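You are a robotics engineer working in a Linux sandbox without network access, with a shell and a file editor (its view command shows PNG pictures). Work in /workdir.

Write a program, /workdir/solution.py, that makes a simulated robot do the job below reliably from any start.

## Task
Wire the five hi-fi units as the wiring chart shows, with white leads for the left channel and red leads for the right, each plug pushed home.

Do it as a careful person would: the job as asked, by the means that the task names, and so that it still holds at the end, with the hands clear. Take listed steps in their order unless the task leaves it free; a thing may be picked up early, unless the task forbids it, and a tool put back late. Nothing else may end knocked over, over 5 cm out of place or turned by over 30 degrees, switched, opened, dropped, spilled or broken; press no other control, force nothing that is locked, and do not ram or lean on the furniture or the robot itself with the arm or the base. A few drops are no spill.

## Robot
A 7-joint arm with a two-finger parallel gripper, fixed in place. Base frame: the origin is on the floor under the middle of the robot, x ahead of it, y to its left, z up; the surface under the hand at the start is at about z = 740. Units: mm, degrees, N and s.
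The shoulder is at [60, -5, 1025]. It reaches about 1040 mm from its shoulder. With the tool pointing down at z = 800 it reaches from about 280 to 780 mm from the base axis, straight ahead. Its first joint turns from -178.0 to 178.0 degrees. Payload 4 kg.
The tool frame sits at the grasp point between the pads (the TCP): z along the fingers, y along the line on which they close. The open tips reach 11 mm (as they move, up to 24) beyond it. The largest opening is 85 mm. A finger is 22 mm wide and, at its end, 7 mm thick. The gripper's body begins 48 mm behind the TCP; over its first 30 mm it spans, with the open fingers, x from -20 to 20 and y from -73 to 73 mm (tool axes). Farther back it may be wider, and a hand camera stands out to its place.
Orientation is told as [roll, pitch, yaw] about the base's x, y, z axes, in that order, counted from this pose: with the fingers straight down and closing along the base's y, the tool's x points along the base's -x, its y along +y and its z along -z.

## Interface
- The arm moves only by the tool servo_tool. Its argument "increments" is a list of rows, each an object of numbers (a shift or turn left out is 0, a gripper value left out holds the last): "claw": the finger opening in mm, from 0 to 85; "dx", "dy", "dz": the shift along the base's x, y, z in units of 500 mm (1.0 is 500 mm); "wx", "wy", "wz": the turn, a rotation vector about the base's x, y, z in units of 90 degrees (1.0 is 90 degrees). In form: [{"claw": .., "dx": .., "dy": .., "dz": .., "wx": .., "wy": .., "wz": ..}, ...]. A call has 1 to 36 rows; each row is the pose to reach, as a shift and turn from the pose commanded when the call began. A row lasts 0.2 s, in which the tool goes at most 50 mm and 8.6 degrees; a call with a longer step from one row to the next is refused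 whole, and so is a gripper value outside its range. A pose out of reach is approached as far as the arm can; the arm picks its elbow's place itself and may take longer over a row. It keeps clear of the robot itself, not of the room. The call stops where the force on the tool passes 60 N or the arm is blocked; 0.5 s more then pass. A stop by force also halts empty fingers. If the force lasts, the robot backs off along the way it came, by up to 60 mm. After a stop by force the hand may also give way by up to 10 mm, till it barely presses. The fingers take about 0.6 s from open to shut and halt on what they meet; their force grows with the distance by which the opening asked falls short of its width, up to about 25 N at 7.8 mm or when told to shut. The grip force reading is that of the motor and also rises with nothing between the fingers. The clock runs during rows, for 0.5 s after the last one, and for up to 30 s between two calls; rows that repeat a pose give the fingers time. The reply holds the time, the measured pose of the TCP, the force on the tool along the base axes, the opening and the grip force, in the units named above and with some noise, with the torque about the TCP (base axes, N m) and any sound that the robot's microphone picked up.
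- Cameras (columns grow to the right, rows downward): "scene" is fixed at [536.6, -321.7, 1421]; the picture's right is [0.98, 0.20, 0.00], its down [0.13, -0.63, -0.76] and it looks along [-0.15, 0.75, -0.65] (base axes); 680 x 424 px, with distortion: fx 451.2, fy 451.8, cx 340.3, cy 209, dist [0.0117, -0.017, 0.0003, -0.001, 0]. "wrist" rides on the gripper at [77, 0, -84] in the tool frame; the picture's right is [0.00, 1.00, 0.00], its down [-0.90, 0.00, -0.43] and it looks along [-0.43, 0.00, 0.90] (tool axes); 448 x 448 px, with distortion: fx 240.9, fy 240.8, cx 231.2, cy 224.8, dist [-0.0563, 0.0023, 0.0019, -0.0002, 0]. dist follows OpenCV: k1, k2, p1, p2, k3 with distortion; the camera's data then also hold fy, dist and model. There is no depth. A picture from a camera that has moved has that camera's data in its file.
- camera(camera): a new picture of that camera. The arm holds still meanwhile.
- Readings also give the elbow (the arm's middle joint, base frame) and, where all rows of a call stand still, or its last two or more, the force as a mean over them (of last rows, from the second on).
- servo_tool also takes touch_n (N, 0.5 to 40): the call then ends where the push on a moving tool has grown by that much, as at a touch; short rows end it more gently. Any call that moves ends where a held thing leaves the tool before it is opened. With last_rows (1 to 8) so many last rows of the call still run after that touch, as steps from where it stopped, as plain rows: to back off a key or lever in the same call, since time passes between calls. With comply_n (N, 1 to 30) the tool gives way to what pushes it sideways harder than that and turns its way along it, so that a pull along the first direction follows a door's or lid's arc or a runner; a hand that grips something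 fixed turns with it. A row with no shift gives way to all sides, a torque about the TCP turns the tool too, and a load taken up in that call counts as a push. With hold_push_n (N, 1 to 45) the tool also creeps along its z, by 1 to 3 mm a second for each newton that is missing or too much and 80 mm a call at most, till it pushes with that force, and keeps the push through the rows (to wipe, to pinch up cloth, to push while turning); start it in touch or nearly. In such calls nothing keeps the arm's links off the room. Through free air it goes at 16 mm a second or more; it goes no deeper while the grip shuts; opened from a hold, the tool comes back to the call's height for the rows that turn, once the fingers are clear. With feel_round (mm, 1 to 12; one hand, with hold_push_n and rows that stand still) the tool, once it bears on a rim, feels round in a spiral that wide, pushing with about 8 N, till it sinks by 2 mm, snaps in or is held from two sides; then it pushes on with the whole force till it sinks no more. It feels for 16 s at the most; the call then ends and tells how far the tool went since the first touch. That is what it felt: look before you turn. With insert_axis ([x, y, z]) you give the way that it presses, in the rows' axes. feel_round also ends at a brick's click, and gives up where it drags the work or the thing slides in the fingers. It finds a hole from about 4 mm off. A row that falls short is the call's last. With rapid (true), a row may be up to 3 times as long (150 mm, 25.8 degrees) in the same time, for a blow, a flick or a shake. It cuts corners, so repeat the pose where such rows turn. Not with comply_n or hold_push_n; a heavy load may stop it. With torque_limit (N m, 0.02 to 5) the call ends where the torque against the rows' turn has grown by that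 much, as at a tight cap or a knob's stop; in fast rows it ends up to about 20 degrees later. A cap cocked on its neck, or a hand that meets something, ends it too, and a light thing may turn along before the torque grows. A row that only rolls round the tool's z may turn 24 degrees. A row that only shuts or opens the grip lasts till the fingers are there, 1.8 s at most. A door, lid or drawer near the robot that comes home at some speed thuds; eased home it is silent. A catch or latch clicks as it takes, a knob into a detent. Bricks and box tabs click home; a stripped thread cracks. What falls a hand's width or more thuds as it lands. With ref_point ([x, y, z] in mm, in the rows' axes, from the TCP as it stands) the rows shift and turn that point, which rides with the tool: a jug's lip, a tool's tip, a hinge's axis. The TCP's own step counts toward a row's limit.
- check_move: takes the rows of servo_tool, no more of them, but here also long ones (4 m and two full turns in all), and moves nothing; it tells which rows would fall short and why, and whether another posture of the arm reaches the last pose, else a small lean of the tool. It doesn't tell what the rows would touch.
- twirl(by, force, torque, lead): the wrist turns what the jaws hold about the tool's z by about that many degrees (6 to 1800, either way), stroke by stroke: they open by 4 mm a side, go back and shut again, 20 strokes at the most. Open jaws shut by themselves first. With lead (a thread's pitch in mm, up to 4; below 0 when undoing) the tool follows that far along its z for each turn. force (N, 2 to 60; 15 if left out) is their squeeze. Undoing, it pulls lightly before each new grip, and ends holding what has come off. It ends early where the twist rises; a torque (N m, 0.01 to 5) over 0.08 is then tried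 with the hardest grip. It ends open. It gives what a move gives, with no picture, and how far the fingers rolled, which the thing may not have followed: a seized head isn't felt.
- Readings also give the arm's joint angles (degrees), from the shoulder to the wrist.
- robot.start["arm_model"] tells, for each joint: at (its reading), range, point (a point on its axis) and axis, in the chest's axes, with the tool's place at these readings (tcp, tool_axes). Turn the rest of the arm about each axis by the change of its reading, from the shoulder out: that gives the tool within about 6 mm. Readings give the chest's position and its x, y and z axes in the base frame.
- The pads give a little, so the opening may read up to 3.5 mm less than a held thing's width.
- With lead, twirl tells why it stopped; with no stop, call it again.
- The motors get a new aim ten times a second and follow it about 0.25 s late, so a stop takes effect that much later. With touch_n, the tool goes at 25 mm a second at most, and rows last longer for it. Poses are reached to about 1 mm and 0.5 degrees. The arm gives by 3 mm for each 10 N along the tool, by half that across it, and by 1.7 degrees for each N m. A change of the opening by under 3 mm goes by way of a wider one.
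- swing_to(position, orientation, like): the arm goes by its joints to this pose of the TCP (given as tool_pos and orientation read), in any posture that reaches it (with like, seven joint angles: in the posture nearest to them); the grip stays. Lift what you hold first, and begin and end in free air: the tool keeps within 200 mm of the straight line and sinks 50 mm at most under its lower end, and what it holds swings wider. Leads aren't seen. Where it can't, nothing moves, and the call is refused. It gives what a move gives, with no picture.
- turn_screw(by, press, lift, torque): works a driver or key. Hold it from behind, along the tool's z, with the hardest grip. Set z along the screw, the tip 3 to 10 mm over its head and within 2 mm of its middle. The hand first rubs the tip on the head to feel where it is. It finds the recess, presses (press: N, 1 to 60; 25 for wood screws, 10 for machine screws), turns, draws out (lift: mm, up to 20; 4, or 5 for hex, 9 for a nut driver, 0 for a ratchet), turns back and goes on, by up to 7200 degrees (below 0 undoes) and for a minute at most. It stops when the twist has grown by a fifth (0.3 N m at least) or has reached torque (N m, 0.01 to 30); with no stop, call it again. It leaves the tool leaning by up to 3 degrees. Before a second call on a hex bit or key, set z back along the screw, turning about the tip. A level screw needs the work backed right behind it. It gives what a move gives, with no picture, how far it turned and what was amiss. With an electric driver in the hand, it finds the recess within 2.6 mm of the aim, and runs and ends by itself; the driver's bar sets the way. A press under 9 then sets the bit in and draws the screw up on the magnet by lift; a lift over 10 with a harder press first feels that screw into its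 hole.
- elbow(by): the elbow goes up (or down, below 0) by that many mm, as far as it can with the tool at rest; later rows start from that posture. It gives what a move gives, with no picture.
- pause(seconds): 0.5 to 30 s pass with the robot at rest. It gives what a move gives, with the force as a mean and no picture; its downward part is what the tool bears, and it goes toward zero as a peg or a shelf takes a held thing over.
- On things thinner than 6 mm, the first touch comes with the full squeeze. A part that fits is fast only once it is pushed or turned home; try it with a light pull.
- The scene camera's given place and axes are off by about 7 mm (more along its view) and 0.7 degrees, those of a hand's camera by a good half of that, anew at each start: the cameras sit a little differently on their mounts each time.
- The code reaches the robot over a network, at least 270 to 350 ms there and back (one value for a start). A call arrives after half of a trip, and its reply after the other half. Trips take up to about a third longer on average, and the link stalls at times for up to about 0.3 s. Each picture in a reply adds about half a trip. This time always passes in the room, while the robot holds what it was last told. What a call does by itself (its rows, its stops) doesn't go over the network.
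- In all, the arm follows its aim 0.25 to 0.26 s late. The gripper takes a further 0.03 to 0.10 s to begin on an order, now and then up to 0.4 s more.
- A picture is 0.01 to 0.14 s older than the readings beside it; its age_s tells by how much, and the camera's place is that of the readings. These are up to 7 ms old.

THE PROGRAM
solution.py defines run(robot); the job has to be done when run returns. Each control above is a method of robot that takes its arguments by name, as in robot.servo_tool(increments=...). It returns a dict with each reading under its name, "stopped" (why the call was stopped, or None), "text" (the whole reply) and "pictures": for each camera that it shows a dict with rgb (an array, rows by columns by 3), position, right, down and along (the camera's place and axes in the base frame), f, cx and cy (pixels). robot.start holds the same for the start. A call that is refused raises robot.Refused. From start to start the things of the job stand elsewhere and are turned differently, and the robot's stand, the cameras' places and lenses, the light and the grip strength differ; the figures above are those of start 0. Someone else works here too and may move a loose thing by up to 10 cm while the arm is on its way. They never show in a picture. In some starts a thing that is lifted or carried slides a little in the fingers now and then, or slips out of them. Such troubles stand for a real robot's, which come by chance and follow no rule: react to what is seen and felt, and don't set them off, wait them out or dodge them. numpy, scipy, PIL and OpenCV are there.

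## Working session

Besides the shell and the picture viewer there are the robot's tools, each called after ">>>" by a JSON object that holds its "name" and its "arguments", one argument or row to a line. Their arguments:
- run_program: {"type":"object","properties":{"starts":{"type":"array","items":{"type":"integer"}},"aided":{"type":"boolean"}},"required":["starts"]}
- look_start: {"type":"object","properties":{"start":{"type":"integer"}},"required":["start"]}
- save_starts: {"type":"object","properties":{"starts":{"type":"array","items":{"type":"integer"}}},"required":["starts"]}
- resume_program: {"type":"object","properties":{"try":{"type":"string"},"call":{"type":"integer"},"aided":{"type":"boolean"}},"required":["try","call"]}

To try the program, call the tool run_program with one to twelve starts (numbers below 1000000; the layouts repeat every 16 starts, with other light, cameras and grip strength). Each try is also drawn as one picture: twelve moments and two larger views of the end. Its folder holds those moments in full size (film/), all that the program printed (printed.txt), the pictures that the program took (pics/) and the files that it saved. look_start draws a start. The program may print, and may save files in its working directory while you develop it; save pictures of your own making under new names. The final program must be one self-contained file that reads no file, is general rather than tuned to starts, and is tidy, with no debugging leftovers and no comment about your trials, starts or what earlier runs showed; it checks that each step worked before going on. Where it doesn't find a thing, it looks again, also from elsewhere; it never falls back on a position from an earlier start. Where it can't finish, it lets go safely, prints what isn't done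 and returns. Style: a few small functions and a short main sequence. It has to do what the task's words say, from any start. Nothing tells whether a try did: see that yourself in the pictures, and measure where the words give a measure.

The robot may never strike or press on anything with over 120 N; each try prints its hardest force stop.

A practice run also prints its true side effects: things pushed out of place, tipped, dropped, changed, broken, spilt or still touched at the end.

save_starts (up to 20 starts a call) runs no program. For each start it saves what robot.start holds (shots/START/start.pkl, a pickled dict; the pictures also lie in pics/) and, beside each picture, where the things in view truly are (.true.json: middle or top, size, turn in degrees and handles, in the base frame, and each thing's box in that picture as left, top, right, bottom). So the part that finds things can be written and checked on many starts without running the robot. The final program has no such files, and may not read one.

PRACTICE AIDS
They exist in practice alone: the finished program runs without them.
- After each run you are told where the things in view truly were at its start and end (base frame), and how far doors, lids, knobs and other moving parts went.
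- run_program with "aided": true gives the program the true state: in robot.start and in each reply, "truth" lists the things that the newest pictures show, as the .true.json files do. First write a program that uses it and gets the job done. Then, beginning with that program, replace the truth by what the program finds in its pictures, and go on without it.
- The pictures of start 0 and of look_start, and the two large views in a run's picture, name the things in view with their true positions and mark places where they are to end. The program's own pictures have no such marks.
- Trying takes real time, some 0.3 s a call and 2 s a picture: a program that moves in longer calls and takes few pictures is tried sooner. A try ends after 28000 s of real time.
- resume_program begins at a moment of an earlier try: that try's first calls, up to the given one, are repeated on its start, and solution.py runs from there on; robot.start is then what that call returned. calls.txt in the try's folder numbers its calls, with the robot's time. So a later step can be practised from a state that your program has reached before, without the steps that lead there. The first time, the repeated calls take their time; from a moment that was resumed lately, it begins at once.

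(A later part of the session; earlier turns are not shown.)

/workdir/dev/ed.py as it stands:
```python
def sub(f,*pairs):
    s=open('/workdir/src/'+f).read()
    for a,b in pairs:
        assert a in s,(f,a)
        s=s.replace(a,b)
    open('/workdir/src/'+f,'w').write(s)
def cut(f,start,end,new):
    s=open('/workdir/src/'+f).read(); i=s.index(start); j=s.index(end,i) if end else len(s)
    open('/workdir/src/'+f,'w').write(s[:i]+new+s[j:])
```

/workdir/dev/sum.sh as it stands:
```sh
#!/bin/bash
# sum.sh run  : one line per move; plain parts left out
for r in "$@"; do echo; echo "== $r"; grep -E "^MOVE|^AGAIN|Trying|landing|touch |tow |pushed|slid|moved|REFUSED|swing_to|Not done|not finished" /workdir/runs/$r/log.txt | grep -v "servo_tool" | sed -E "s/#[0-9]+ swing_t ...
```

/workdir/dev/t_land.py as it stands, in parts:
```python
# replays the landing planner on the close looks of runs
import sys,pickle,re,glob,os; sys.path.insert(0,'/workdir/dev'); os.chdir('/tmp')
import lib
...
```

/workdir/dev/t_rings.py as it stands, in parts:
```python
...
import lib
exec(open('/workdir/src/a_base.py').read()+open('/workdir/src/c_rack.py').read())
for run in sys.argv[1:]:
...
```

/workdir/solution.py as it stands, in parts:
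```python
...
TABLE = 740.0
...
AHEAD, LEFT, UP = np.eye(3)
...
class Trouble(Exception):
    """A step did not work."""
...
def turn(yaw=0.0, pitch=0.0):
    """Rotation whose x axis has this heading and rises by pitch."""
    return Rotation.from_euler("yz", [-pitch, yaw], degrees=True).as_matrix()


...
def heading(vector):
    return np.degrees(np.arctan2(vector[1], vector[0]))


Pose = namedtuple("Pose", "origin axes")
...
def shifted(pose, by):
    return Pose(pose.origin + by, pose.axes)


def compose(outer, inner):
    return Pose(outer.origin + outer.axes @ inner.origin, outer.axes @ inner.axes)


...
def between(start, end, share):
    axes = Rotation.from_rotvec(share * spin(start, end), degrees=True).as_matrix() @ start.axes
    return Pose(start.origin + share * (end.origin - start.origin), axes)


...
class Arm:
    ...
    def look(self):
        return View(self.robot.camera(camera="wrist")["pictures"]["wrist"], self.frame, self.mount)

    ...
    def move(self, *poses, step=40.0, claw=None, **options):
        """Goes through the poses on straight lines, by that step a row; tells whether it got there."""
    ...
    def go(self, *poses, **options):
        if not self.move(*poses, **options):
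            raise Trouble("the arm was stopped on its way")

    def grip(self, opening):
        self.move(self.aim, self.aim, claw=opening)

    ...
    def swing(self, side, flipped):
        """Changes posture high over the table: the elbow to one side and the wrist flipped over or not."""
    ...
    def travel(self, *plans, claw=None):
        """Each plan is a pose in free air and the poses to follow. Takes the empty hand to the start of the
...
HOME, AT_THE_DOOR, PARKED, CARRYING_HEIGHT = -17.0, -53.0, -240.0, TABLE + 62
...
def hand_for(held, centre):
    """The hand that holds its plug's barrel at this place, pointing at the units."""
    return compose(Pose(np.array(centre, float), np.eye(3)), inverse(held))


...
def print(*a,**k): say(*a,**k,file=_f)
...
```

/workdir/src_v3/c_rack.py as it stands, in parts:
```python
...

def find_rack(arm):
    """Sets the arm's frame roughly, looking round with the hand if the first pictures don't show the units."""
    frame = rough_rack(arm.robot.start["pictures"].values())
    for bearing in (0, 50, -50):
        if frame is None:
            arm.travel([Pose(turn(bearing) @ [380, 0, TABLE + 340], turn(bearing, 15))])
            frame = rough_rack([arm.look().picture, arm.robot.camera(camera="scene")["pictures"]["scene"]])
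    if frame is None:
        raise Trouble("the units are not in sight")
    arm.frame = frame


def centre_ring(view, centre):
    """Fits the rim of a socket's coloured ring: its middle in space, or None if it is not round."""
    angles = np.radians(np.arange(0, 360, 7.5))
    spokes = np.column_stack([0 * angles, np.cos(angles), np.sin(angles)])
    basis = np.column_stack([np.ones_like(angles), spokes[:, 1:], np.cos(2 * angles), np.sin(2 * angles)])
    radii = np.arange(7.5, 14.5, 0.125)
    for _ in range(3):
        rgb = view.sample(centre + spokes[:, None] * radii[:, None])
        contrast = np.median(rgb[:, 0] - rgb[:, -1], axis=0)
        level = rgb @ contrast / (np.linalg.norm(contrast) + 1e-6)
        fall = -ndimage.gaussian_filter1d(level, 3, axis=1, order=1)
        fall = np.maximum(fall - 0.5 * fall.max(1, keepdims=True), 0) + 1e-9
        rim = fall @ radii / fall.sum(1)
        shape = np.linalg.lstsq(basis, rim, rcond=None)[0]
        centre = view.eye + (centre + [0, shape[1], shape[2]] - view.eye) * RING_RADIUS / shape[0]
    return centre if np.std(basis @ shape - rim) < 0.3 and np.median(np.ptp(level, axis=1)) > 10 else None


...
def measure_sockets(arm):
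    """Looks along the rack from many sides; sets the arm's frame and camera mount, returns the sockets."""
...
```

```bash
cd /workdir && cat dev/log.py src/f_main.py; dev/sum.sh 019_start38 019_start46 019_start40
```

```text
# ---- development only: logs calls
import pickle as _pk, time as _tm
_f=open('log.txt','w',buffering=1); say=print
def print(*a,**k): say(*a,**k,file=_f)
class _Log:
    def __init__(s,r): s._r=r; s.start=r.start; s.Refused=r.Refused; s.n=0; s.pics=[]
    def __getattr__(s,k):
        f=getattr(s._r,k)
        def g(**a):
            t=_tm.time(); r=f(**a)
            s.n+=1; _CALL[0]=s.n
            if k=='camera': s.pics.append(s.n); print('  #%d pic'%s.n)
            elif k=='check_move':
                if 'every row' not in r['text']: print('  check:',r['text'].replace('\n',' | ')[:300])
            else:
                x=[l for l in r['text'].split('\n') if l.startswith(('stopped','heard')) or ':' not in l or l.split(':')[0] not in ('time_s','tool_pos','orientation','contact_force','torque','finger_gap','gripper_force','joint angles','elbow',"joints allow a turn about the tool's z of",'chest position','chest axes','mean force')]
                print('  #%d %s t=%.0f'%(s.n,k,r['time_s']),r['tool_pos'],r['orientation'],'F',r.get('mean force',r['contact_force']),'gap',r['finger_gap'],'q',[int(q) for q in r['joint angles']],' | '.join(x)[:200])
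            return r
        return g
_D={'hand':[],'survey':[],'land':[]}; _N=[0]; _CALL=[0]
def _dump(): _pk.dump(_D,open('d.pkl','wb'))
def _dbg_rack(arm,sockets):
    _D.update(frame=tuple(arm.frame),mount=arm.mount,sockets=sockets); print('RACK',arm.frame.origin.round(1),round(heading(arm.frame.axes[:,0]),2),arm.mount.round(2),list(sockets.values())[0].round(1)); _dump()
def _dbg_hand(arm,colour,held,socket):
    _D['hand'].append(dict(n=arm.robot.n,att=_N[0],colour=colour,held=tuple(held),pose=tuple(arm.pose),end=None,socket=socket,gap=arm.gap)); _dump()
def _dbg_survey(views,leads,plug):
    k=_N[0]; _D['survey'].append(dict(att=k,n=len(views),call=_CALL[0],leads=[(l.colour,[tuple(p) for p in l.loose],list(l.ends),list(l.wired)) for l in leads])); _dump()
    G=grid([40,460,744.],[-1.25,0,0],[0,-1.25,0],320,700)
    near=np.argmax([v.shows(G)/np.linalg.norm(G-v.eye,axis=-1) for v in views[:4]],0)
    im=np.choose(near[...,None],[cv2.remap(v.picture['rgb'],v.project(G).astype(np.float32),None,cv2.INTER_CUBIC) for v in views[:4]]).copy()
    px=lambda p:(int((460-p[1])/1.25),int((40-p[0])/1.25))
    for i,l in enumerate(leads):
        for p in l.loose:
            cv2.putText(im,str(i),px(p.centre+[0,-8,0]),0,.4,(0,255,0) if p is plug else (255,255,0),1); cv2.circle(im,px(p.centre),1,(0,0,255),-1); cv2.circle(im,px(p.centre+47*p.axis),1,(0,255,255),-1)
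    cv2.imwrite('s%02d.jpg'%k,im[:,:,::-1])
def _dbg_land(marks,places,foreign,own,best):
    im=cv2.remap(marks.picture['rgb'],marks.project(places).astype(np.float32),None,cv2.INTER_CUBIC)
    im=cv2.resize(im,None,fx=2,fy=2,interpolation=cv2.INTER_CUBIC); _,a,b,o=best; _D['land'].append(dict(att=_N[0],n=_CALL[0]))
    for s in (-1,1):
        c=b+40.5+s*(o/2+3.5); cv2.rectangle(im,(int(2*(c-3.5)),int(2*(a+90.5-11))),(int(2*(c+3.5)),int(2*(a+90.5+11))),(0,255,0),1)
    cv2.imwrite('l%02d.png'%_N[0],im[::-1,::-1,::-1])
# ---------------------------------------------------------------- the job

FIRST_STATIONS = [(-175, -290), (-175, -100), (-175, 100), (-175, 290)]
STATIONS = [(-150, -240), (-150, 0), (-150, 240)]
MORE_STATIONS = [(-70, -300), (-70, -110), (-70, 110), (-70, 300)]
MOST_MOVES = 60
MOST_MOVES = 36  #DBG


class Lead:
    """A lead: its loose plugs, the sockets still meant for them, those wired, and what has failed on it."""

    def __init__(self, loose, ends):
        self.colour, self.loose, self.ends, self.wired = loose[0].colour, loose, ends, []
        self.attempts, self.landings, self.tows = 0, [], []


def survey(arm, stations):
    """Views of the table from these stations."""
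    views = []
    for x, y in sorted(stations, key=lambda station: -station[1] * np.sign(arm.pose.origin[1] + 0.01)):
        arm.travel(*([Pose(np.array([x - back, y, TABLE + 200.0]), turn())] for back in (0, 50)), claw=85)
        views.append(marked(arm.look()))
    return views


def plugs_in(views, taken=()):
    return distinct([plug for marks in views for plug in find_plugs(marks, taken)])


def find_leads(arm, sockets):
    """Pairs the plugs and gives each lead the line of the chart that lies nearest to it. It looks on while plugs
    are missing, and afresh if there are too many, for then a lead was moved between two pictures."""
    views, counts, leads = [], {0}, []
    for stations in (FIRST_STATIONS, MORE_STATIONS, FIRST_STATIONS, MORE_STATIONS):
        views = (views if max(counts) <= 2 * len(CHART) else []) + survey(arm, stations)
        plugs = plugs_in(views)
        counts = {sum(p.colour == colour and p.score > 0.55 for p in plugs) for colour in COLOURS}
        print('   found', counts, [round(float(p.score), 2) for p in plugs])  #DBG
        if counts == {2 * len(CHART)}:
            break
    for colour in COLOURS:
        own = [plug for plug in plugs if plug.colour == colour][:2 * len(CHART)]
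        if len(own) < 2 * len(CHART):
            raise Trouble(f"not all {colour} plugs are in sight")
        pairs = sorted(pair_plugs(views, own), key=lambda pair: sum(plug.centre[1] for plug in pair))
        links = sorted(([(*end, colour) for end in link] for link in CHART),
                       key=lambda ends: sum(sockets[end][1] for end in ends))
        leads += map(Lead, pairs, links)
    return leads


def homes(leads, sockets):
    return [sockets[end] + HOME * AHEAD for lead in leads for end in lead.wired]


def follow(leads, views, taken):
    """Gives the loose plugs their new places: each clear sighting goes to a plug, and few plugs move."""
    seen = plugs_in(views, taken)
    for colour in COLOURS:
        slots = [(lead.loose, i) for lead in leads if lead.colour == colour for i in range(len(lead.loose))]
        known, options = [loose[i] for loose, i in slots], [plug for plug in seen if plug.colour == colour]
        options += [find_again(views, plug) for plug in known
                    if all(np.linalg.norm(plug.centre - other.centre) > 11 for other in options)]
        if known:
            scores = np.array([plug.score for plug in options])
            moved = cdist([plug.centre for plug in known], [plug.centre for plug in options])
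            for k, n in zip(*linear_sum_assignment(np.log(moved + 5) - 6 * ramp(scores, 0.45, 0.6) - 2 * scores)):
                loose, i = slots[k]
                if moved[k, n] > 8 or scores[n] < 0.55: print('   moved', colour, loose[i].centre[:2].round(), options[n].centre[:2].round(), round(heading(options[n].axis)), round(scores[n], 2))  #DBG
                loose[i] = options[n]


def take_stock(arm, leads, sockets, thorough):
    """Looks where the loose plugs lie and how the wired ones sit; gives the views and the plugs that stick out."""
    def depths():
        return {end: seat_depth(views, lead.colour, sockets[end]) for lead in leads for end in lead.wired}

    views = survey(arm, STATIONS)
    if thorough or None in depths().values():
        views += survey(arm, MORE_STATIONS)
    seats = depths()
    print('   seats', [None if d is None else float(d) for d in seats.values()])  #DBG
    for lead in leads:
        for end in [end for end in lead.wired if seats[end] is None]:
            lead.wired.remove(end)
            lead.ends.append(end)
            lead.loose.append(Plug(lead.colour, np.array([-110, sockets[end][1], TABLE + BARREL_RADIUS]), AHEAD))
    follow(leads, views, homes(leads, sockets))
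    return views, {end: depth for end, depth in seats.items() if depth is not None and depth < HOME - 4}


def in_the_way(lead, leads, sockets):
    """The loose plugs, each with its lead, that this lead's cable will lie on or around once it is wired."""
    first, second = (sockets[end][1] for end in lead.ends + lead.wired)
    half = abs(first - second) / 2

    def inside(x, y, _):
        across, out = abs(y - (first + second) / 2) / (half + 28), max(-40 - x, 0) / (223 - 0.64 * half)
        return x > PARKED + (90 if lead.wired else 28) and across ** 2.5 + out ** 2.5 < 1

    return [(other, plug) for other in leads for plug in other.loose
            if other is not lead and other.attempts < 10 and inside(*plug.centre)]


def next_move(leads, sockets):
    """(lead, plug, socket's name), with no name for a plug that has to be parked. One lead is finished before
    the next. Its first plug goes to the socket that opens the cable's loop, so that the second stays put."""
    lead = min((lead for lead in leads if lead.ends), key=lambda lead: (
        10 * (lead.attempts // 8) - 9 * len(lead.wired) + len(in_the_way(lead, leads, sockets))
        - max(plug.centre[0] for plug in lead.loose) / 400))
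    obstacles = in_the_way(lead, leads, sockets)
    if obstacles:
        return *max(obstacles, key=lambda obstacle: obstacle[1].centre[0]), None

    def cost(move):
        plug, end = move
        apart = plug.centre - np.mean([p.centre for p in lead.loose], axis=0)
        outward = np.cross(UP, plug.axis) * np.sign(np.cross(plug.axis, apart)[2])
        way = sockets[end] + HOME * AHEAD - plug.centre
        crossed = apart[1] * (sockets[end][1] - np.mean([sockets[name][1] for name in lead.ends])) < 0
        return (ramp(unit(way) @ outward, 0.5, 0) + abs(way[1]) / 700 + 0.5 * crossed
                + ramp(plug.score, 0.6, 0.3) + 3 * (not leans_for(plug)))

    return lead, *min(itertools.product(lead.loose, lead.ends), key=cost)


def grasp(arm, lead, plug, goal, taken):
    """Picks the plug up and gives its pose in the hand, or None if the fingers cannot get at it where it lies."""
    if not leans_for(plug) or len(lead.landings) > 1:
        return None
    marks, lean = look_closely(arm, plug, goal)
    seen = find_again([marks], plug)
    if not seen.score:
        lead.landings.append(np.inf)
        raise Trouble("the plug is not where it was")
    others = [p for p in find_plugs(marks, taken) if p.score > 0.5 and np.linalg.norm(p.centre - seen.centre) > 11]
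    others += [Plug(None, home - back * AHEAD, AHEAD) for home in taken for back in (0, 30)]
    landing = plan_landing(marks, seen, lean, others, lead.landings)
    if landing.cost > 0.45 + 0.3 * len(lead.tows):
        return None
    lead.landings.append(landing.along)
    return pick(arm, marks, seen, lean, landing)


def wire(arm, lead, plug, end, socket, held, place):
    """Takes the held plug to its socket and pushes it home, or else parks it. The next survey checks it."""
    lead.loose = [other for other in lead.loose if other is not plug]
    lead.ends.remove(end)
    lead.wired.append(end)
    try:
        carry(arm, held, socket)
        plug_in(arm, lead.colour, held, socket)
    except Trouble:
        park(arm, held, place)
        raise
    lead.attempts, lead.landings, lead.tows = 0, [], []


def advance(arm, leads, sockets, views):
    """Wires one plug, or draws one into the open: because it is in the way, or to get at it."""
    lead, plug, end = next_move(leads, sockets)
    print('MOVE', _N[0], 't', arm.reading['time_s'], plug.colour, plug.centre[:2].round(), round(heading(plug.axis)), round(plug.score, 2), *((end, round(sockets[end][1])) if end else ['PARK']))  #DBG
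    _dbg_survey(views, leads, plug)  #DBG
    place = parking_place(plug, [p for other in leads for p in other.loose if p is not plug])
    lead.attempts += 1
    held = grasp(arm, lead, plug, sockets[end] if end else place, homes(leads, sockets))
    if held and end:
        return wire(arm, lead, plug, end, sockets[end], held, place)
    lead.landings = []
    if held:
        park(arm, held, place)
        lead.loose = [Plug(plug.colour, place, AHEAD) if p is plug else p for p in lead.loose]
    else:
        tow(arm, views, plug, place, lead.tows)
    let_go(arm)


def push_again(arm, end, socket, depth):
    held = take_hold(arm, socket, depth)
    try:
        plug_in(arm, end[2], held, socket)
    except Trouble:
        park(arm, held, np.array([PARKED + 50, socket[1], TABLE + BARREL_RADIUS]))
        raise


def wire_all(arm, leads, sockets):
    """Works till a look over the rack shows every plug home; gives the sockets that are not done."""
    failed, undone = False, list(sockets)
    for moves_left in range(MOST_MOVES, -1, -1):
        try:
            views, sticking_out = take_stock(arm, leads, sockets, failed)
            failed, undone = False, [*sticking_out, *(end for lead in leads for end in lead.ends)]
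            if not undone or not moves_left:
                _dbg_survey(views, leads, None)  #DBG
                break
            if sticking_out:
                print('AGAIN', undone[0])  #DBG
                push_again(arm, undone[0], sockets[undone[0]], sticking_out[undone[0]])
            else:
                advance(arm, leads, sockets, views)
        except Trouble as trouble:
            print(f"Trying again: {trouble}.")
            say(_N[0], 'trouble:', trouble)  #DBG
            failed = True
            let_go(arm)
        _N[0] += 1  #DBG
    return undone


def run(robot):
    robot = _Log(robot)  #DBG
    arm = Arm(robot)
    try:
        find_rack(arm)
        arm.swing(-1, True)
        sockets = measure_sockets(arm)
        _dbg_rack(arm, sockets)  #DBG
        undone = wire_all(arm, find_leads(arm, sockets), sockets)
        say('left', undone, 'moves', _N[0])  #DBG
        print("Not done: " + ", ".join(map(" ".join, undone)) if undone else "All sixteen plugs are home.")
    except Trouble as trouble:
        say('STOP', trouble)  #DBG
        print(f"The wiring is not finished: {trouble}.")
        let_go(arm)

== 019_start38
 SWING 
 0 w [-86 132] -6 0.88 197 OK 
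 1 w [-84 91] -30 0.85 106 OK 
 2 r [-98 59] -5 0.78 167 OK 
 3 r [-92 25] -41 0.79 76 OK 
 4 r [-68 227] -11 0.78 16 OK > w [-171 305] [-133 202] 63 0.94 > w [-156 262] [-173 231] 66 0.97 
 5 w [-133 202] 63 0.94 PARK landing [0.66, 22, 0, 23, 1] tow 0.34 [-204 67 743] 57 [-295 110 747] > w [-133 202] [-164 190] 30 0.96 > w [-173 231] [-202 225] 61 0.98 > r [-65 271] [-74 262] 50 0.9 
 6 r [-74 262] 50 0.9 259 OK 
 7 w [-164 190] 27 0.92 46 landing [0.34, 23, 3, 23, 0] OK > w [-202 225] [-196 205] 103 0.94 
 8 w [-196 205] 103 0.94 289 OK 
 9 r [-88 -146] -5 0.81 PARK > r [-240 -140] [-229 -152] -18 0.87 > r [-87 -104] [-176 -103] -17 0.88 
 10 w [-167 -220] 3 0.91 PARK landing [1.41, 2, -2, 23, 1] tow 0.32 [-290 -228 743] 8 [-295 -222 747] touch 2.3 > w [-167 -220] [-176 -219] 0 0.94 
 11 w [-170 -181] 3 0.96 PARK > w [-176 -219] [-204 -218] 6 0.94 
 12 w [-204 -218] 6 0.94 PARK landing [0.35, 34, 7, 23, 0] > w [-239 -189] [-230 -185] 12 0.92 > r [-79 -245] [-87 -247] -27 0.87 
 13 r [-87 -247] -27 0.87 -136 OK > w [-240 -227] [-233 -222] 4 0.96 > r [-102 -279] [-85 -280] -63 0.85 
 14 r [-85 -280] -63 0.85 -288 OK 
 15 w [-233 -222] 4 0.94 -258 OK > w [-230 -184] [-184 -177] 70 0.91 
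 16 w [-184 -177] 70 0.91 -106 OK 
 17 r [-176 -103] -15 0.9 PARK 
 18 w [-139 -66] -3 0.96 -197 OK > r [-241 -101] [-226 -125] -12 0.73 
 19 w [-132 -26] 29 0.93 -14 OK 
 20 r [-226 -123] -16 0.89 -44 touch 6.0 Trying again: the fingers came down on something 
 21 r [-226 -122] -16 0.88 -44 landing [0.17, -31, 0, 23, 1] OK > r [-230 -152] [-209 -155] -67 0.9 
 22 r [-209 -155] -67 0.9 -228 OK 
== 019_start46
 SWING 
 0 r [-68 -147] -3 0.82 PARK > r [-240 -145] [-201 -188] -33 0.81 > r [-69 -106] [-114 -107] -13 0.81 
 1 r [-114 -107] -13 0.81 PARK 
 2 r [-201 -188] -33 0.84 PARK 
 3 w [-96 -228] 9 0.95 -264 pushed [-16.2 -0.2 -2.1] True > w [-102 -188] [-90 -179] 33 0.94 
 4 w [-90 -179] 33 0.94 -112 OK 
 5 w [-134 -67] -12 0.91 -204 OK > w [-127 -28] [-112 -35] 54 0.92 > r [-238 -99] [-230 -116] -5 0.87 
 6 w [-112 -35] 54 0.92 -21 OK 
 7 r [-150 -285] -9 0.85 -142 OK > r [-154 -326] [-141 -319] -69 0.85 
 8 r [-141 -319] -69 0.85 -294 OK 
 9 r [-231 -112] -3 0.84 -51 OK > r [-246 -180] [-227 -186] -87 0.88 
 10 r [-227 -186] -87 0.88 -234 OK 
 11 r [-86 174] 3 0.91 PARK > r [-88 213] [-170 218] -24 0.92 > r [-240 170] [-234 164] -26 0.9 
 12 w [-133 137] -3 0.97 190 OK > w [-136 96] [-117 82] -27 0.95 > r [-234 164] [-201 167] -42 0.78 
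 13 w [-117 82] -27 0.95 99 OK 
 14 r [-73 51] -10 0.88 161 OK 
 15 r [-75 14] -41 0.86 69 OK 
 16 r [-169 218] -24 0.92 252 OK 
 17 r [-203 166] -44 0.82 9 touch 11.3 Trying again: the fingers came down on something > r [-203 166] [-191 164] -84 0.71 
 18 r [-191 164] -84 0.71 9 landing [0.17, -31, 0, 23, 1] OK 
 19 w [-53 313] 3 0.96 39 pushed [-16.2 -0 -2.2] True > w [-54 353] [-86 272] 51 1.0 
 20 w [-86 272] 51 1.0 282 OK 
== 019_start40
 SWING 
 0 w [-68 146] -11 0.83 201 OK 
 1 w [-69 104] -24 0.82 109 slid [-0.2 0.8 2.6] OK 
 2 r [-130 55] 0 0.84 171 OK > r [-127 16] [-118 23] -49 0.82 
 3 r [-118 23] -49 0.82 79 OK > w [-100 -19] [-101 -33] -6 0.88 
 4 r [-54 246] -6 0.87 19 OK > r [-53 287] [-76 247] 31 0.8 
 5 r [-76 247] 31 0.8 262 OK 
 6 w [-165 258] 0 0.94 49 OK > w [-166 298] [-153 284] 78 0.9 
 7 w [-153 284] 78 0.9 292 OK 
 8 r [-118 -105] -6 0.86 PARK > r [-240 -100] [-232 -95] 9 0.86 > r [-119 -146] [-174 -144] 10 0.84 
 9 r [-174 -144] 10 0.84 PARK 
 10 w [-102 -179] 0 0.91 -102 OK > w [-102 -218] [-89 -218] -39 0.88 
 11 w [-89 -218] -39 0.88 -254 OK 
 12 w [-98 -57] 1 0.9 -194 OK > w [-101 -33] [-92 -36] 45 0.9 > r [-233 -97] [-232 -107] 4 0.85 
 13 w [-92 -36] 45 0.9 -11 OK 
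 14 r [-153 -280] 24 0.86 -132 OK > r [-137 -317] [-116 -310] -57 0.83 
 15 r [-116 -310] -57 0.83 -284 OK 
 16 r [-240 -148] 0 0.84 -224 OK > r [-232 -107] [-207 -86] 85 0.79 
 17 r [-207 -86] 85 0.79 -41 OK 
```

```bash
cd /workdir && cat dev/mont.py; ls runs/019_start38 | head -80; for s in 32 33 36 37 38 40 43 46; do ls runs/019_start$s/s[0-9]*.jpg | tail -1; done
```

```text
import sys,cv2,numpy as np
# mont.py out cols scale files...
out,cols,sc=sys.argv[1],int(sys.argv[2]),float(sys.argv[3])
ims=[]
for f in sys.argv[4:]:
    im=cv2.imread(f); im=cv2.resize(im,None,fx=sc,fy=sc,interpolation=cv2.INTER_CUBIC if sc>1 else cv2.INTER_AREA)
    cv2.putText(im,f.split('/')[-1][:-4],(4,14),0,.45,(0,255,255),1); ims.append(im)
H=max(i.shape[0] for i in ims);W=max(i.shape[1] for i in ims)
rows=-(-len(ims)//cols); M=np.zeros((H*rows,W*cols,3),np.uint8)
for k,i in enumerate(ims): M[k//cols*H:k//cols*H+i.shape[0],k%cols*W:k%cols*W+i.shape[1]]=i
cv2.imwrite('/workdir/pics/'+out,M)
calls.txt
d.pkl
film
film.png
l00.png
l01.png
l02.png
l03.png
l04.png
l05.png
l06.png
l07.png
l08.png
l09.png
l10.png
l11.png
l12.png
l13.png
l14.png
l15.png
l16.png
l17.png
l18.png
l19.png
l20.png
l21.png
l22.png
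log.txt
pics
printed.txt
s00.jpg
s01.jpg
s02.jpg
s03.jpg
s04.jpg
s05.jpg
s06.jpg
s07.jpg
s08.jpg
s09.jpg
s10.jpg
s11.jpg
s12.jpg
s13.jpg
s14.jpg
s15.jpg
s16.jpg
s17.jpg
s18.jpg
s19.jpg
s20.jpg
s21.jpg
s22.jpg
s23.jpg
solution.py
runs/019_start32/s20.jpg
runs/019_start33/s20.jpg
runs/019_start36/s20.jpg
runs/019_start37/s20.jpg
runs/019_start38/s23.jpg
runs/019_start40/s18.jpg
runs/019_start43/s21.jpg
runs/019_start46/s21.jpg
```

```bash
cd /workdir && python3 dev/mont.py fin019.png 2 1.25 runs/019_start32/s20.jpg runs/019_start33/s20.jpg runs/019_start36/s20.jpg runs/019_start37/s20.jpg runs/019_start38/s23.jpg runs/019_start40/s18.jpg runs/019_start43/s21.jpg runs/019_start46/s21.jpg
```

```text
(no output)
```

View /workdir/pics/fin019.png

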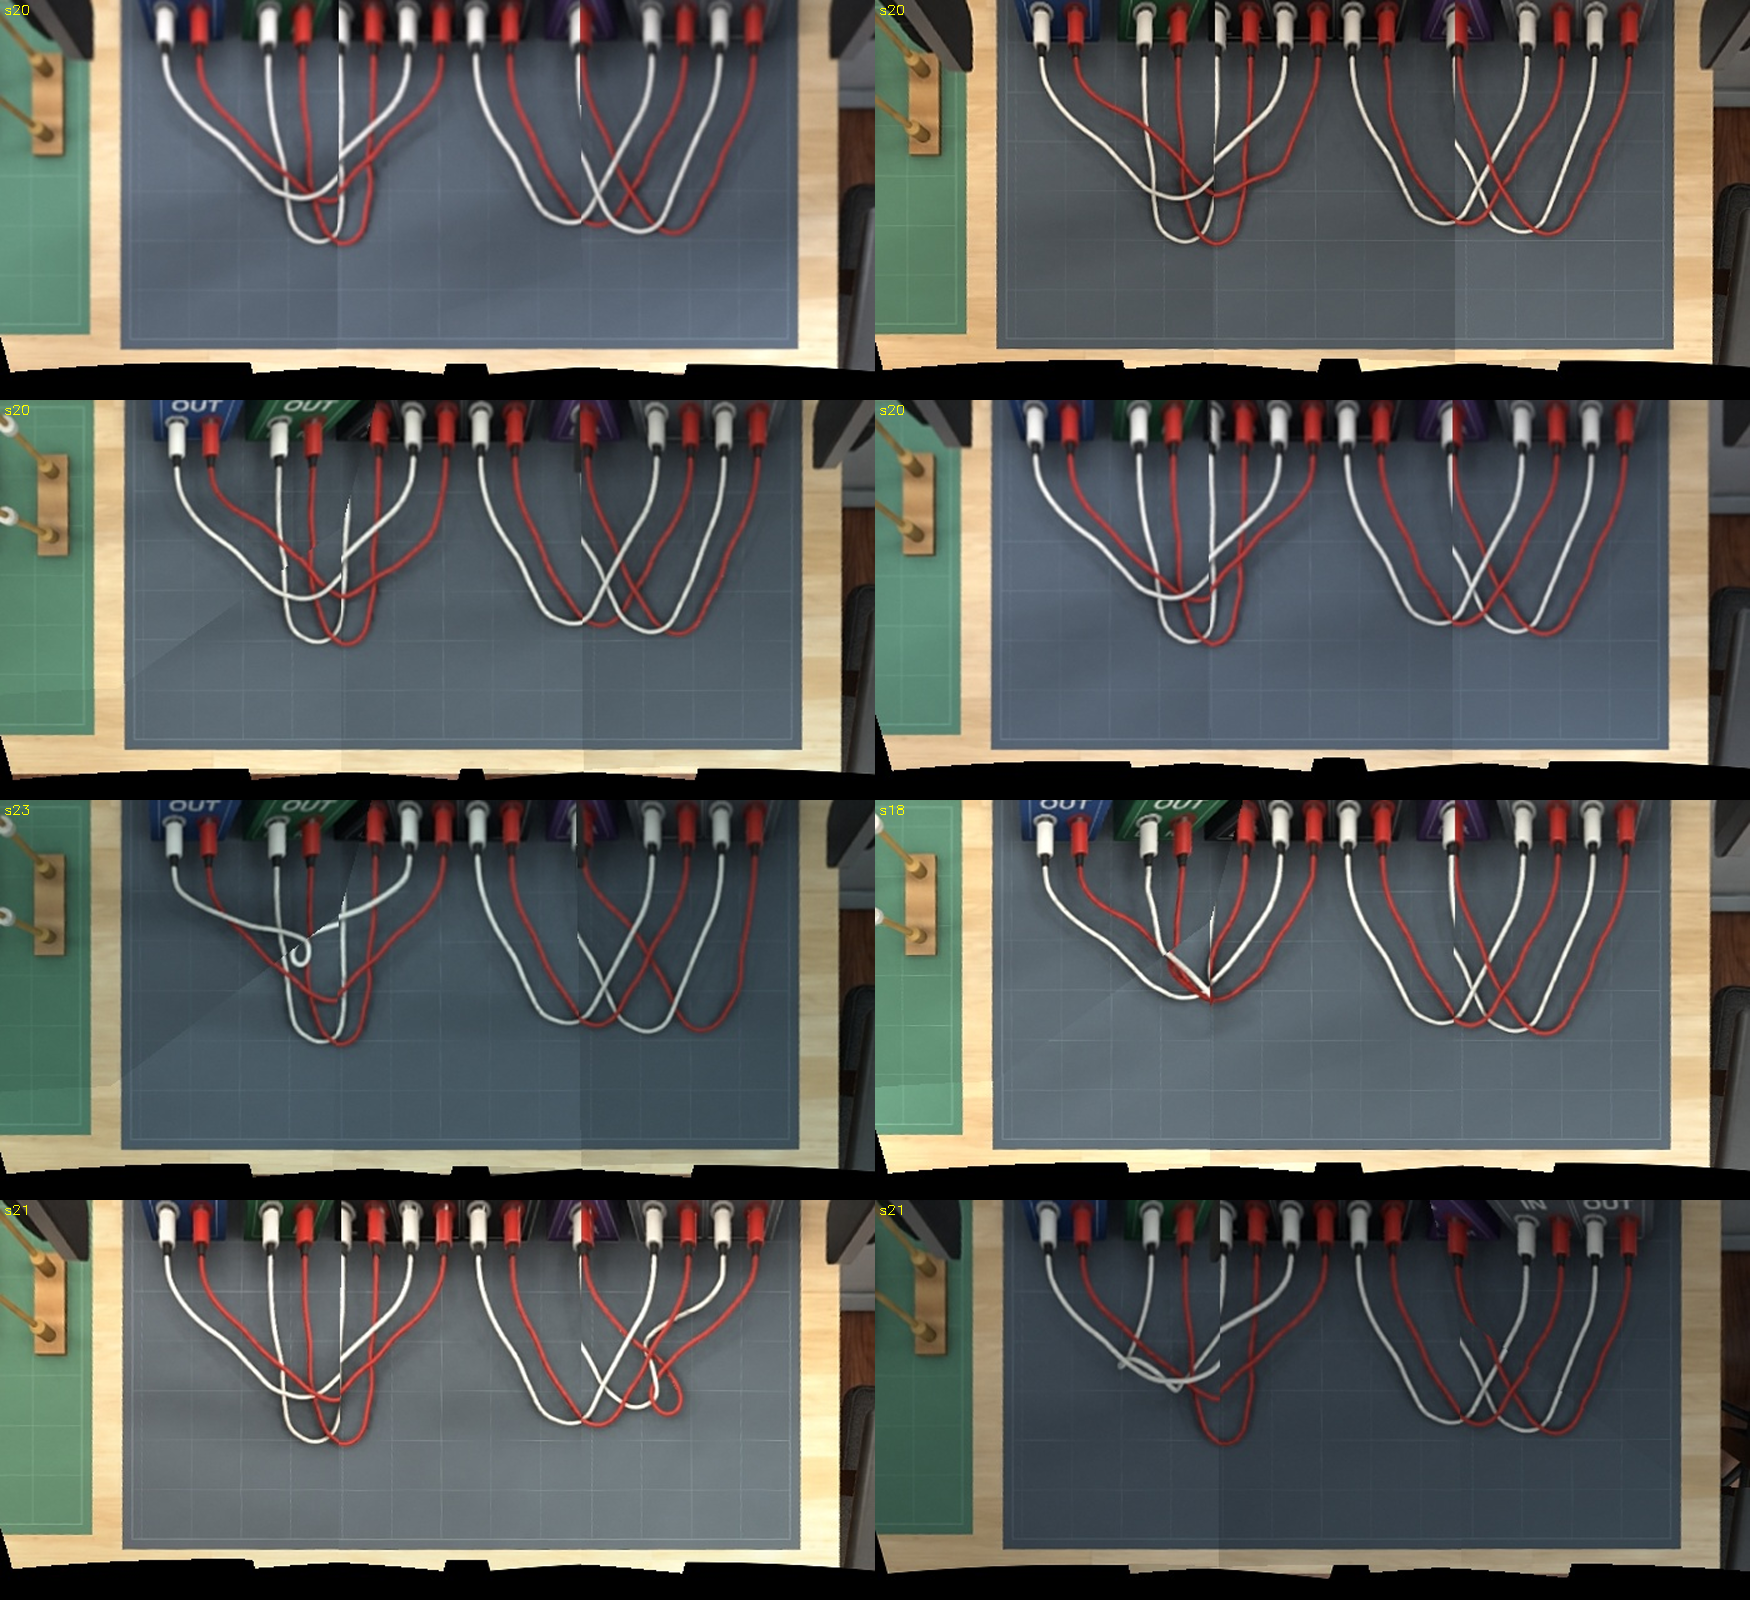

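View /workdir/runs/019_start46/film.png

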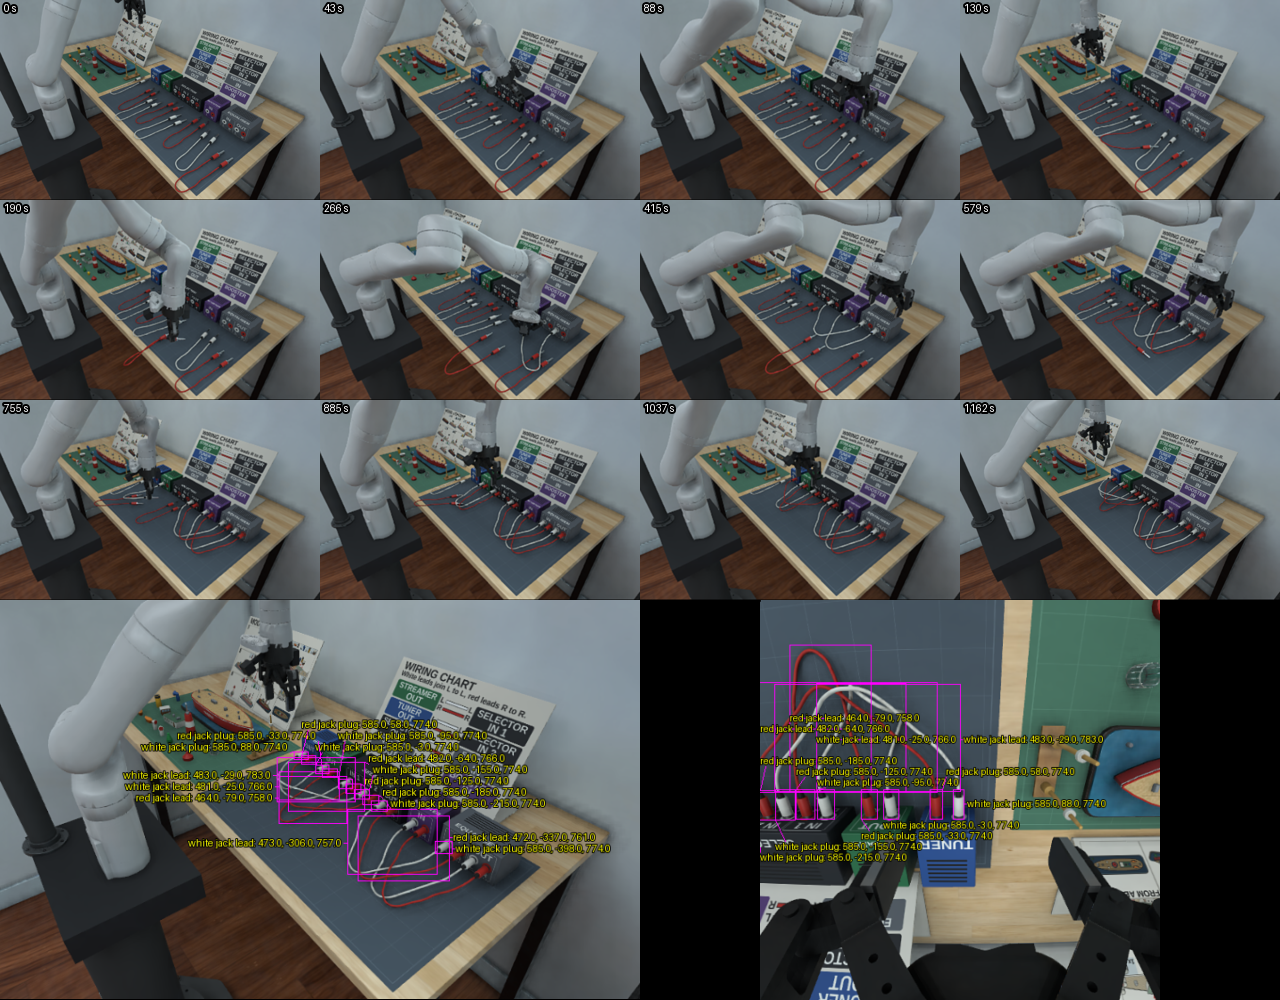

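```bash
cd /workdir && ls dev shots/0 shots/0/pics && cat dev/xbuild.py dev/ed.py && cat runs/019_start46/printed.txt | head -30
```

```text
dev:
cal1.py
ed.py
hand.py
hd.py
head.py
ik.py
lib.py
log.py
mont.py
mos.py
mos2.py
run_collect.py
run_x.py
sol_014.py
sol_018.py
sum.sh
t_col.py
t_crop.py
t_edges.py
t_fp.py
t_land.py
t_lay.py
t_marks.py
t_plug.py
t_rings.py
t_rough.py
t_seat.py
t_slid.py
t_trace.py
t_x.py
x1.py
xbuild.py

shots/0:
pics
start.pkl

shots/0/pics:
000_scene.json
000_scene.png
000_scene.true.json
000_wrist.json
000_wrist.png
000_wrist.true.json
# xbuild.py RUN expfile : solution.py = src + experiment, with the frame of that run
import sys,pickle,numpy as np
d=pickle.load(open(f'/workdir/runs/{sys.argv[1]}/d.pkl','rb'))
s=''.join(open('/workdir/'+f).read() for f in 'src/a_base.py src/b_arm.py src/c_rack.py src/d_see.py src/e_hand.py dev/log.py src/f_main.py'.split())
s+=f'''
def setup(robot):
    arm=Arm(_Log(robot)); arm.frame=Pose(np.array({d['frame'][0].tolist()}),np.array({d['frame'][1].tolist()})); arm.mount=np.array({d['mount'].tolist()})
    sockets={{k:np.array(v) for k,v in { {k:v.tolist() for k,v in d['sockets'].items()} }.items()}}
    _dbg_rack(arm,sockets)
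    return arm,sockets
'''+open(sys.argv[2]).read()
open('/workdir/solution.py','w').write(s)
def sub(f,*pairs):
    s=open('/workdir/src/'+f).read()
    for a,b in pairs:
        assert a in s,(f,a)
        s=s.replace(a,b)
    open('/workdir/src/'+f,'w').write(s)
def cut(f,start,end,new):
    s=open('/workdir/src/'+f).read(); i=s.index(start); j=s.index(end,i) if end else len(s)
    open('/workdir/src/'+f,'w').write(s[:i]+new+s[j:])
17 trouble: the fingers came down on something
left [] moves 21
```

```bash
cd /workdir && cp -r src src_v4 && cp solution.py dev/sol_019.py && cat > /tmp/e1.py <<'EOF'
import sys; sys.path.insert(0,'/workdir/dev')
from ed import *
cut('c_rack.py','def find_rack(arm):','def centre_ring','')
s=open('/workdir/src/c_rack.py').read().rstrip('\n')+'''


def glances(arm):
    """Pictures in which to seek the units: those of the start, then new ones from round about."""
    yield arm.robot.start["pictures"].values()
    for bearing in (0, 50, -50):
        arm.frame = Pose(turn(bearing) @ [600, 0, 0], turn(bearing))
        arm.travel([Pose(np.array([-220, 0, TABLE + 340]), turn(0, 15))])
        yield arm.look().picture, arm.robot.camera(camera="scene")["pictures"]["scene"]


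def find_sockets(arm):
    """Finds the rack and gives each socket's place in its frame."""
    for frame in filter(None, map(rough_rack, glances(arm))):
        arm.frame = frame
        arm.swing(-1, True)
        try:
            return measure_sockets(arm)
        except Trouble as trouble:
            print(f"Looking again: {trouble}.")
    raise Trouble("the units' sockets were not found")


'''
open('/workdir/src/c_rack.py','w').write(s)
sub('f_main.py',('''        find_rack(arm)
        arm.swing(-1, True)
        sockets = measure_sockets(arm)
''','''        sockets = find_sockets(arm)
'''),
('''        except Trouble as trouble:
            print(f"Trying again''','''        except (Trouble, arm.robot.Refused) as trouble:
            print(f"Trying again'''),
('''    except Trouble as trouble:
        say('STOP', trouble)''','''    except (Trouble, robot.Refused) as trouble:
        say('STOP', trouble)'''))
EOF
python3 /tmp/e1.py && ./build.sh && cat > dev/xfault.py <<'EOF'

# ---- fault injection (development only)
_carry, _push_home, _rough = carry, push_home, rough_rack
_F = {'carry': 0, 'push': 0, 'rough': 0}
def rough_rack(pictures):
    _F['rough'] += 1
    r = _rough(pictures)
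    print('ROUGH', None if r is None else (r.origin.round(), round(heading(r.axes[:, 0]))))
    return None if _F['rough'] == 1 else r
def carry(arm, held, socket):
    _F['carry'] += 1
    if _F['carry'] in (2, 11):
        lifted = shifted(arm.aim, [-6, 0, CARRYING_HEIGHT - compose(arm.aim, held).origin[2]])
        mid = between(lifted, hand_for(held, [AT_THE_DOOR - 20, socket[1], CARRYING_HEIGHT]), 0.6)
        arm.go(lifted, mid, step=(15, 25)); arm.grip(24); arm.grip(0)
        raise Trouble('injected drop')
    _carry(arm, held, socket)
def push_home(arm, held, socket):
    _F['push'] += 1
    at = lambda depth: hand_for(held, socket + depth * AHEAD)
    if _F['push'] in (5, 14):
        arm.move(at(AT_THE_DOOR), step=5); arm.grip(24); arm.grip(0); print('Trying: injected door drop'); return False
    if _F['push'] in (3, 8):
        arm.move(at(AT_THE_DOOR), at(-41), at(-33 if _F['push'] == 3 else -27), step=(5, 2, 2), touch_n=7); print('Trying: injected half push'); return True
    return _push_home(arm, held, socket)
EOF
cat dev/xfault.py >> solution.py && python3 -c "import solution" && rm -f log.txt
```

```text
1068 solution.py
```

>>> {"name": "run_program", "arguments": {
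  "starts": [12,13,15,7]
}}

```text
start 12: the program ran to its end; ended at 1445 s after 762 calls; force stops 0; side effects: none; picture: runs/020_start12/film.png
truly, at the start (base frame, mm): white jack lead middle [376.0, -92.0, 743.0]; white jack plug middle [497.0, -63.0, 747.0], turned 94.0 degrees; white jack plug middle [500.0, -103.0, 747.0], turned 94.0 degrees; red jack lead middle [369.0, -154.0, 743.0]; red jack plug middle [493.0, -139.0, 747.0], turned 87.0 degrees; red jack plug middle [491.0, -179.0, 747.0], turned 87.0 degrees; white jack lead middle [380.0, 65.0, 743.0]; white jack plug middle [488.0, 125.0, 747.0], turned 110.0 degrees; white jack plug middle [502.0, 87.0, 747.0], turned 110.0 degrees; red jack lead middle [329.0, 36.0, 744.0]; red jack plug middle [452.0, 38.0, 747.0], turned 85.0 degrees; red jack plug middle [448.0, -3.0, 747.0], turned 82.0 degrees; white jack lead middle [386.0, -226.0, 744.0]; white jack plug middle [510.0, -214.0, 747.0], turned 86.0 degrees; white jack plug middle [507.0, -254.0, 747.0], turned 82.0 degrees; red jack lead middle [424.0, -270.0, 743.0]
truly, at the end (base frame, mm): white jack lead middle [465.0, -52.0, 757.0]; white jack plug middle [585.0, -4.0, 774.0], turned 90.0 degrees; white jack plug middle [585.0, -95.0, 774.0], turned 90.0 degrees; red jack lead middle [465.0, -76.0, 757.0]; red jack plug middle [585.0, -34.0, 774.0], turned 90.0 degrees; red jack plug middle [585.0, -125.0, 774.0], turned 90.0 degrees; white jack lead middle [483.0, -34.0, 763.0]; white jack plug middle [585.0, 88.0, 774.0], turned 90.0 degrees; white jack plug middle [585.0, -155.0, 774.0], turned 90.0 degrees; red jack lead middle [482.0, -62.0, 765.0]; red jack plug middle [585.0, 58.0,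 774.0], turned 90.0 degrees; red jack plug middle [585.0, -185.0, 774.0], turned 90.0 degrees; white jack lead middle [473.0, -306.0, 758.0]; white jack plug middle [585.0, -215.0, 774.0], turned 90.0 degrees; white jack plug middle [585.0, -398.0, 774.0], turned 90.0 degrees; red jack lead middle [473.0, -339.0, 757.0]
2 trouble: injected drop
5 trouble: the fingers do not hold the right thing
8 trouble: the fingers do not hold the right thing
9 trouble: the fingers do not hold the right thing
15 trouble: injected drop
20 trouble: the fingers do not hold the right thing
23 trouble: the fingers do not hold the right thing
left [] moves 30

start 13: the program ran to its end; ended at 1266 s after 664 calls; force stops 0; side effects: none; picture: runs/020_start13/film.png
truly, at the start (base frame, mm): white jack lead middle [385.0, 25.0, 743.0]; white jack plug middle [509.0, 36.0, 747.0], turned 86.0 degrees; white jack plug middle [506.0, -4.0, 747.0], turned 86.0 degrees; red jack lead middle [395.0, -44.0, 743.0]; red jack plug middle [519.0, -41.0, 747.0], turned 82.0 degrees; red jack plug middle [513.0, -81.0, 747.0], turned 82.0 degrees; white jack lead middle [429.0, 160.0, 743.0]; white jack plug middle [527.0, 238.0, 747.0], turned 119.0 degrees; white jack plug middle [545.0, 202.0, 747.0], turned 119.0 degrees; red jack lead middle [352.0, 159.0, 745.0]; red jack plug middle [473.0, 128.0, 747.0], turned 65.0 degrees; red jack plug middle [456.0, 91.0, 747.0], turned 66.0 degrees; white jack lead middle [389.0, -142.0, 743.0]; white jack plug middle [512.0, -122.0, 747.0], turned 90.0 degrees; white jack plug middle [512.0, -162.0, 747.0], turned 90.0 degrees; red jack lead middle [366.0, -224.0, 745.0]
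truly, at the end (base frame, mm): white jack lead middle [465.0, 47.0, 757.0]; white jack plug middle [585.0, 97.0, 774.0], turned 90.0 degrees; white jack plug middle [585.0, 5.0, 774.0], turned 89.0 degrees; red jack lead middle [465.0, 19.0, 757.0]; red jack plug middle [585.0, 67.0, 774.0], turned 90.0 degrees; red jack plug middle [585.0, -25.0, 774.0], turned 90.0 degrees; white jack lead middle [483.0, 66.0, 764.0]; white jack plug middle [585.0, 188.0, 774.0], turned 90.0 degrees; white jack plug middle [585.0, -55.0, 774.0], turned 90.0 degrees; red jack lead middle [482.0, 37.0, 763.0]; red jack plug middle [585.0, 158.0, 774.0], turned 90.0 degrees; red jack plug middle [585.0, -85.0, 774.0], turned 90.0 degrees; white jack lead middle [473.0, -206.0, 757.0]; white jack plug middle [585.0, -115.0, 774.0], turned 90.0 degrees; white jack plug middle [585.0, -298.0, 774.0], turned 89.0 degrees; red jack lead middle [474.0, -240.0, 762.0]
2 trouble: injected drop
5 trouble: the fingers do not hold the right thing
14 trouble: injected drop
17 trouble: the fingers do not hold the right thing
left [] moves 26

start 15: the program ran to its end; ended at 1691 s after 906 calls; force stops 0; side effects: none; picture: runs/020_start15/film.png
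truly, at the start (base frame, mm): white jack lead middle [275.0, -5.0, 743.0]; white jack plug middle [403.0, -6.0, 747.0], turned 87.0 degrees; white jack plug middle [389.0, -41.0, 747.0], turned 81.0 degrees; red jack lead middle [337.0, -94.0, 743.0]; red jack plug middle [460.0, -91.0, 747.0], turned 84.0 degrees; red jack plug middle [457.0, -132.0, 747.0], turned 79.0 degrees; white jack lead middle [375.0, 120.0, 743.0]; white jack plug middle [494.0, 158.0, 747.0], turned 98.0 degrees; white jack plug middle [499.0, 118.0, 747.0], turned 98.0 degrees; red jack lead middle [383.0, 28.0, 743.0]; red jack plug middle [504.0, 39.0, 747.0], turned 91.0 degrees; red jack plug middle [505.0, -1.0, 747.0], turned 91.0 degrees; white jack lead middle [330.0, -205.0, 743.0]; white jack plug middle [451.0, -174.0, 747.0], turned 95.0 degrees; white jack plug middle [454.0, -214.0, 747.0], turned 95.0 degrees; red jack lead middle [337.0, -283.0, 743.0]
truly, at the end (base frame, mm): white jack lead middle [416.0, 3.0, 753.0]; white jack plug middle [535.0, 47.0, 774.0], turned 90.0 degrees; white jack plug middle [535.0, -45.0, 774.0], turned 90.0 degrees; red jack lead middle [308.0, 47.0, 747.0]; red jack plug middle [409.0, -5.0, 749.0], turned 36.0 degrees; red jack plug middle [401.0, -44.0, 747.0], turned 61.0 degrees; white jack lead middle [436.0, 26.0, 761.0]; white jack plug middle [535.0, 139.0, 774.0], turned 89.0 degrees; white jack plug middle [535.0, -105.0, 774.0], turned 89.0 degrees; red jack lead middle [432.0, -14.0, 761.0]; red jack plug middle [535.0, 108.0, 774.0], turned 90.0 degrees; red jack plug middle [535.0, -135.0, 774.0], turned 90.0 degrees; white jack lead middle [330.0, -203.0, 743.0]; white jack plug middle [451.0, -174.0, 747.0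], turned 95.0 degrees; white jack plug middle [454.0, -214.0, 747.0], turned 95.0 degrees; red jack lead middle [196.0, -265.0, 739.0]
3 trouble: injected drop
7 trouble: the plug sits badly in the fingers
9 trouble: the fingers do not hold the right thing
14 trouble: the fingers came down on something
15 trouble: the fingers came down on something
17 trouble: the plug sits badly in the fingers
18 trouble: the fingers do not hold the right thing
23 trouble: injected drop
24 trouble: the fingers do not hold the right thing
29 trouble: the fingers came down on something
33 trouble: the fingers do not hold the right thing
left [('selector', 'OUT', 'white'), ('equaliser', 'IN', 'white'), ('selector', 'OUT', 'red'), ('equaliser', 'IN', 'red'), ('selector', 'IN 1', 'red'), ('streamer', 'OUT', 'red')] moves 36

start 7: the program ran to its end; ended at 1384 s after 758 calls; force stops 0; side effects: none; picture: runs/020_start7/film.png
truly, at the start (base frame, mm): white jack lead middle [309.0, -76.0, 743.0]; white jack plug middle [433.0, -64.0, 747.0], turned 87.0 degrees; white jack plug middle [430.0, -104.0, 747.0], turned 87.0 degrees; red jack lead middle [303.0, -144.0, 743.0]; red jack plug middle [427.0, -140.0, 747.0], turned 83.0 degrees; red jack plug middle [422.0, -180.0, 747.0], turned 83.0 degrees; white jack lead middle [347.0, 135.0, 743.0]; white jack plug middle [469.0, 110.0, 747.0], turned 69.0 degrees; white jack plug middle [455.0, 72.0, 747.0], turned 69.0 degrees; red jack lead middle [353.0, -3.0, 743.0]; red jack plug middle [474.0, 25.0, 747.0], turned 94.0 degrees; red jack plug middle [477.0, -15.0, 747.0], turned 94.0 degrees; white jack lead middle [345.0, -254.0, 743.0]; white jack plug middle [466.0, -222.0, 747.0], turned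 95.0 degrees; white jack plug middle [470.0, -262.0, 747.0], turned 95.0 degrees; red jack lead middle [361.0, -330.0, 743.0]
truly, at the end (base frame, mm): white jack lead middle [415.0, -49.0, 757.0]; white jack plug middle [535.0, -3.0, 774.0], turned 90.0 degrees; white jack plug middle [535.0, -95.0, 774.0], turned 90.0 degrees; red jack lead middle [415.0, -77.0, 757.0]; red jack plug middle [535.0, -33.0, 774.0], turned 90.0 degrees; red jack plug middle [535.0, -125.0, 774.0], turned 90.0 degrees; white jack lead middle [433.0, -33.0, 763.0]; white jack plug middle [535.0, 88.0, 774.0], turned 90.0 degrees; white jack plug middle [535.0, -155.0, 774.0], turned 89.0 degrees; red jack lead middle [432.0, -60.0, 764.0]; red jack plug middle [535.0, 58.0, 774.0], turned 90.0 degrees; red jack plug middle [535.0, -185.0, 774.0], turned 90.0 degrees; white jack lead middle [423.0, -306.0, 758.0]; white jack plug middle [535.0, -215.0, 774.0], turned 90.0 degrees; white jack plug middle [535.0, -398.0, 774.0], turned 90.0 degrees; red jack lead middle [422.0, -336.0, 761.0]
2 trouble: injected drop
5 trouble: the fingers do not hold the right thing
12 trouble: the fingers do not hold the right thing
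13 trouble: the fingers came down on something
20 trouble: injected drop
22 trouble: the fingers do not hold the right thing
left [] moves 31
```

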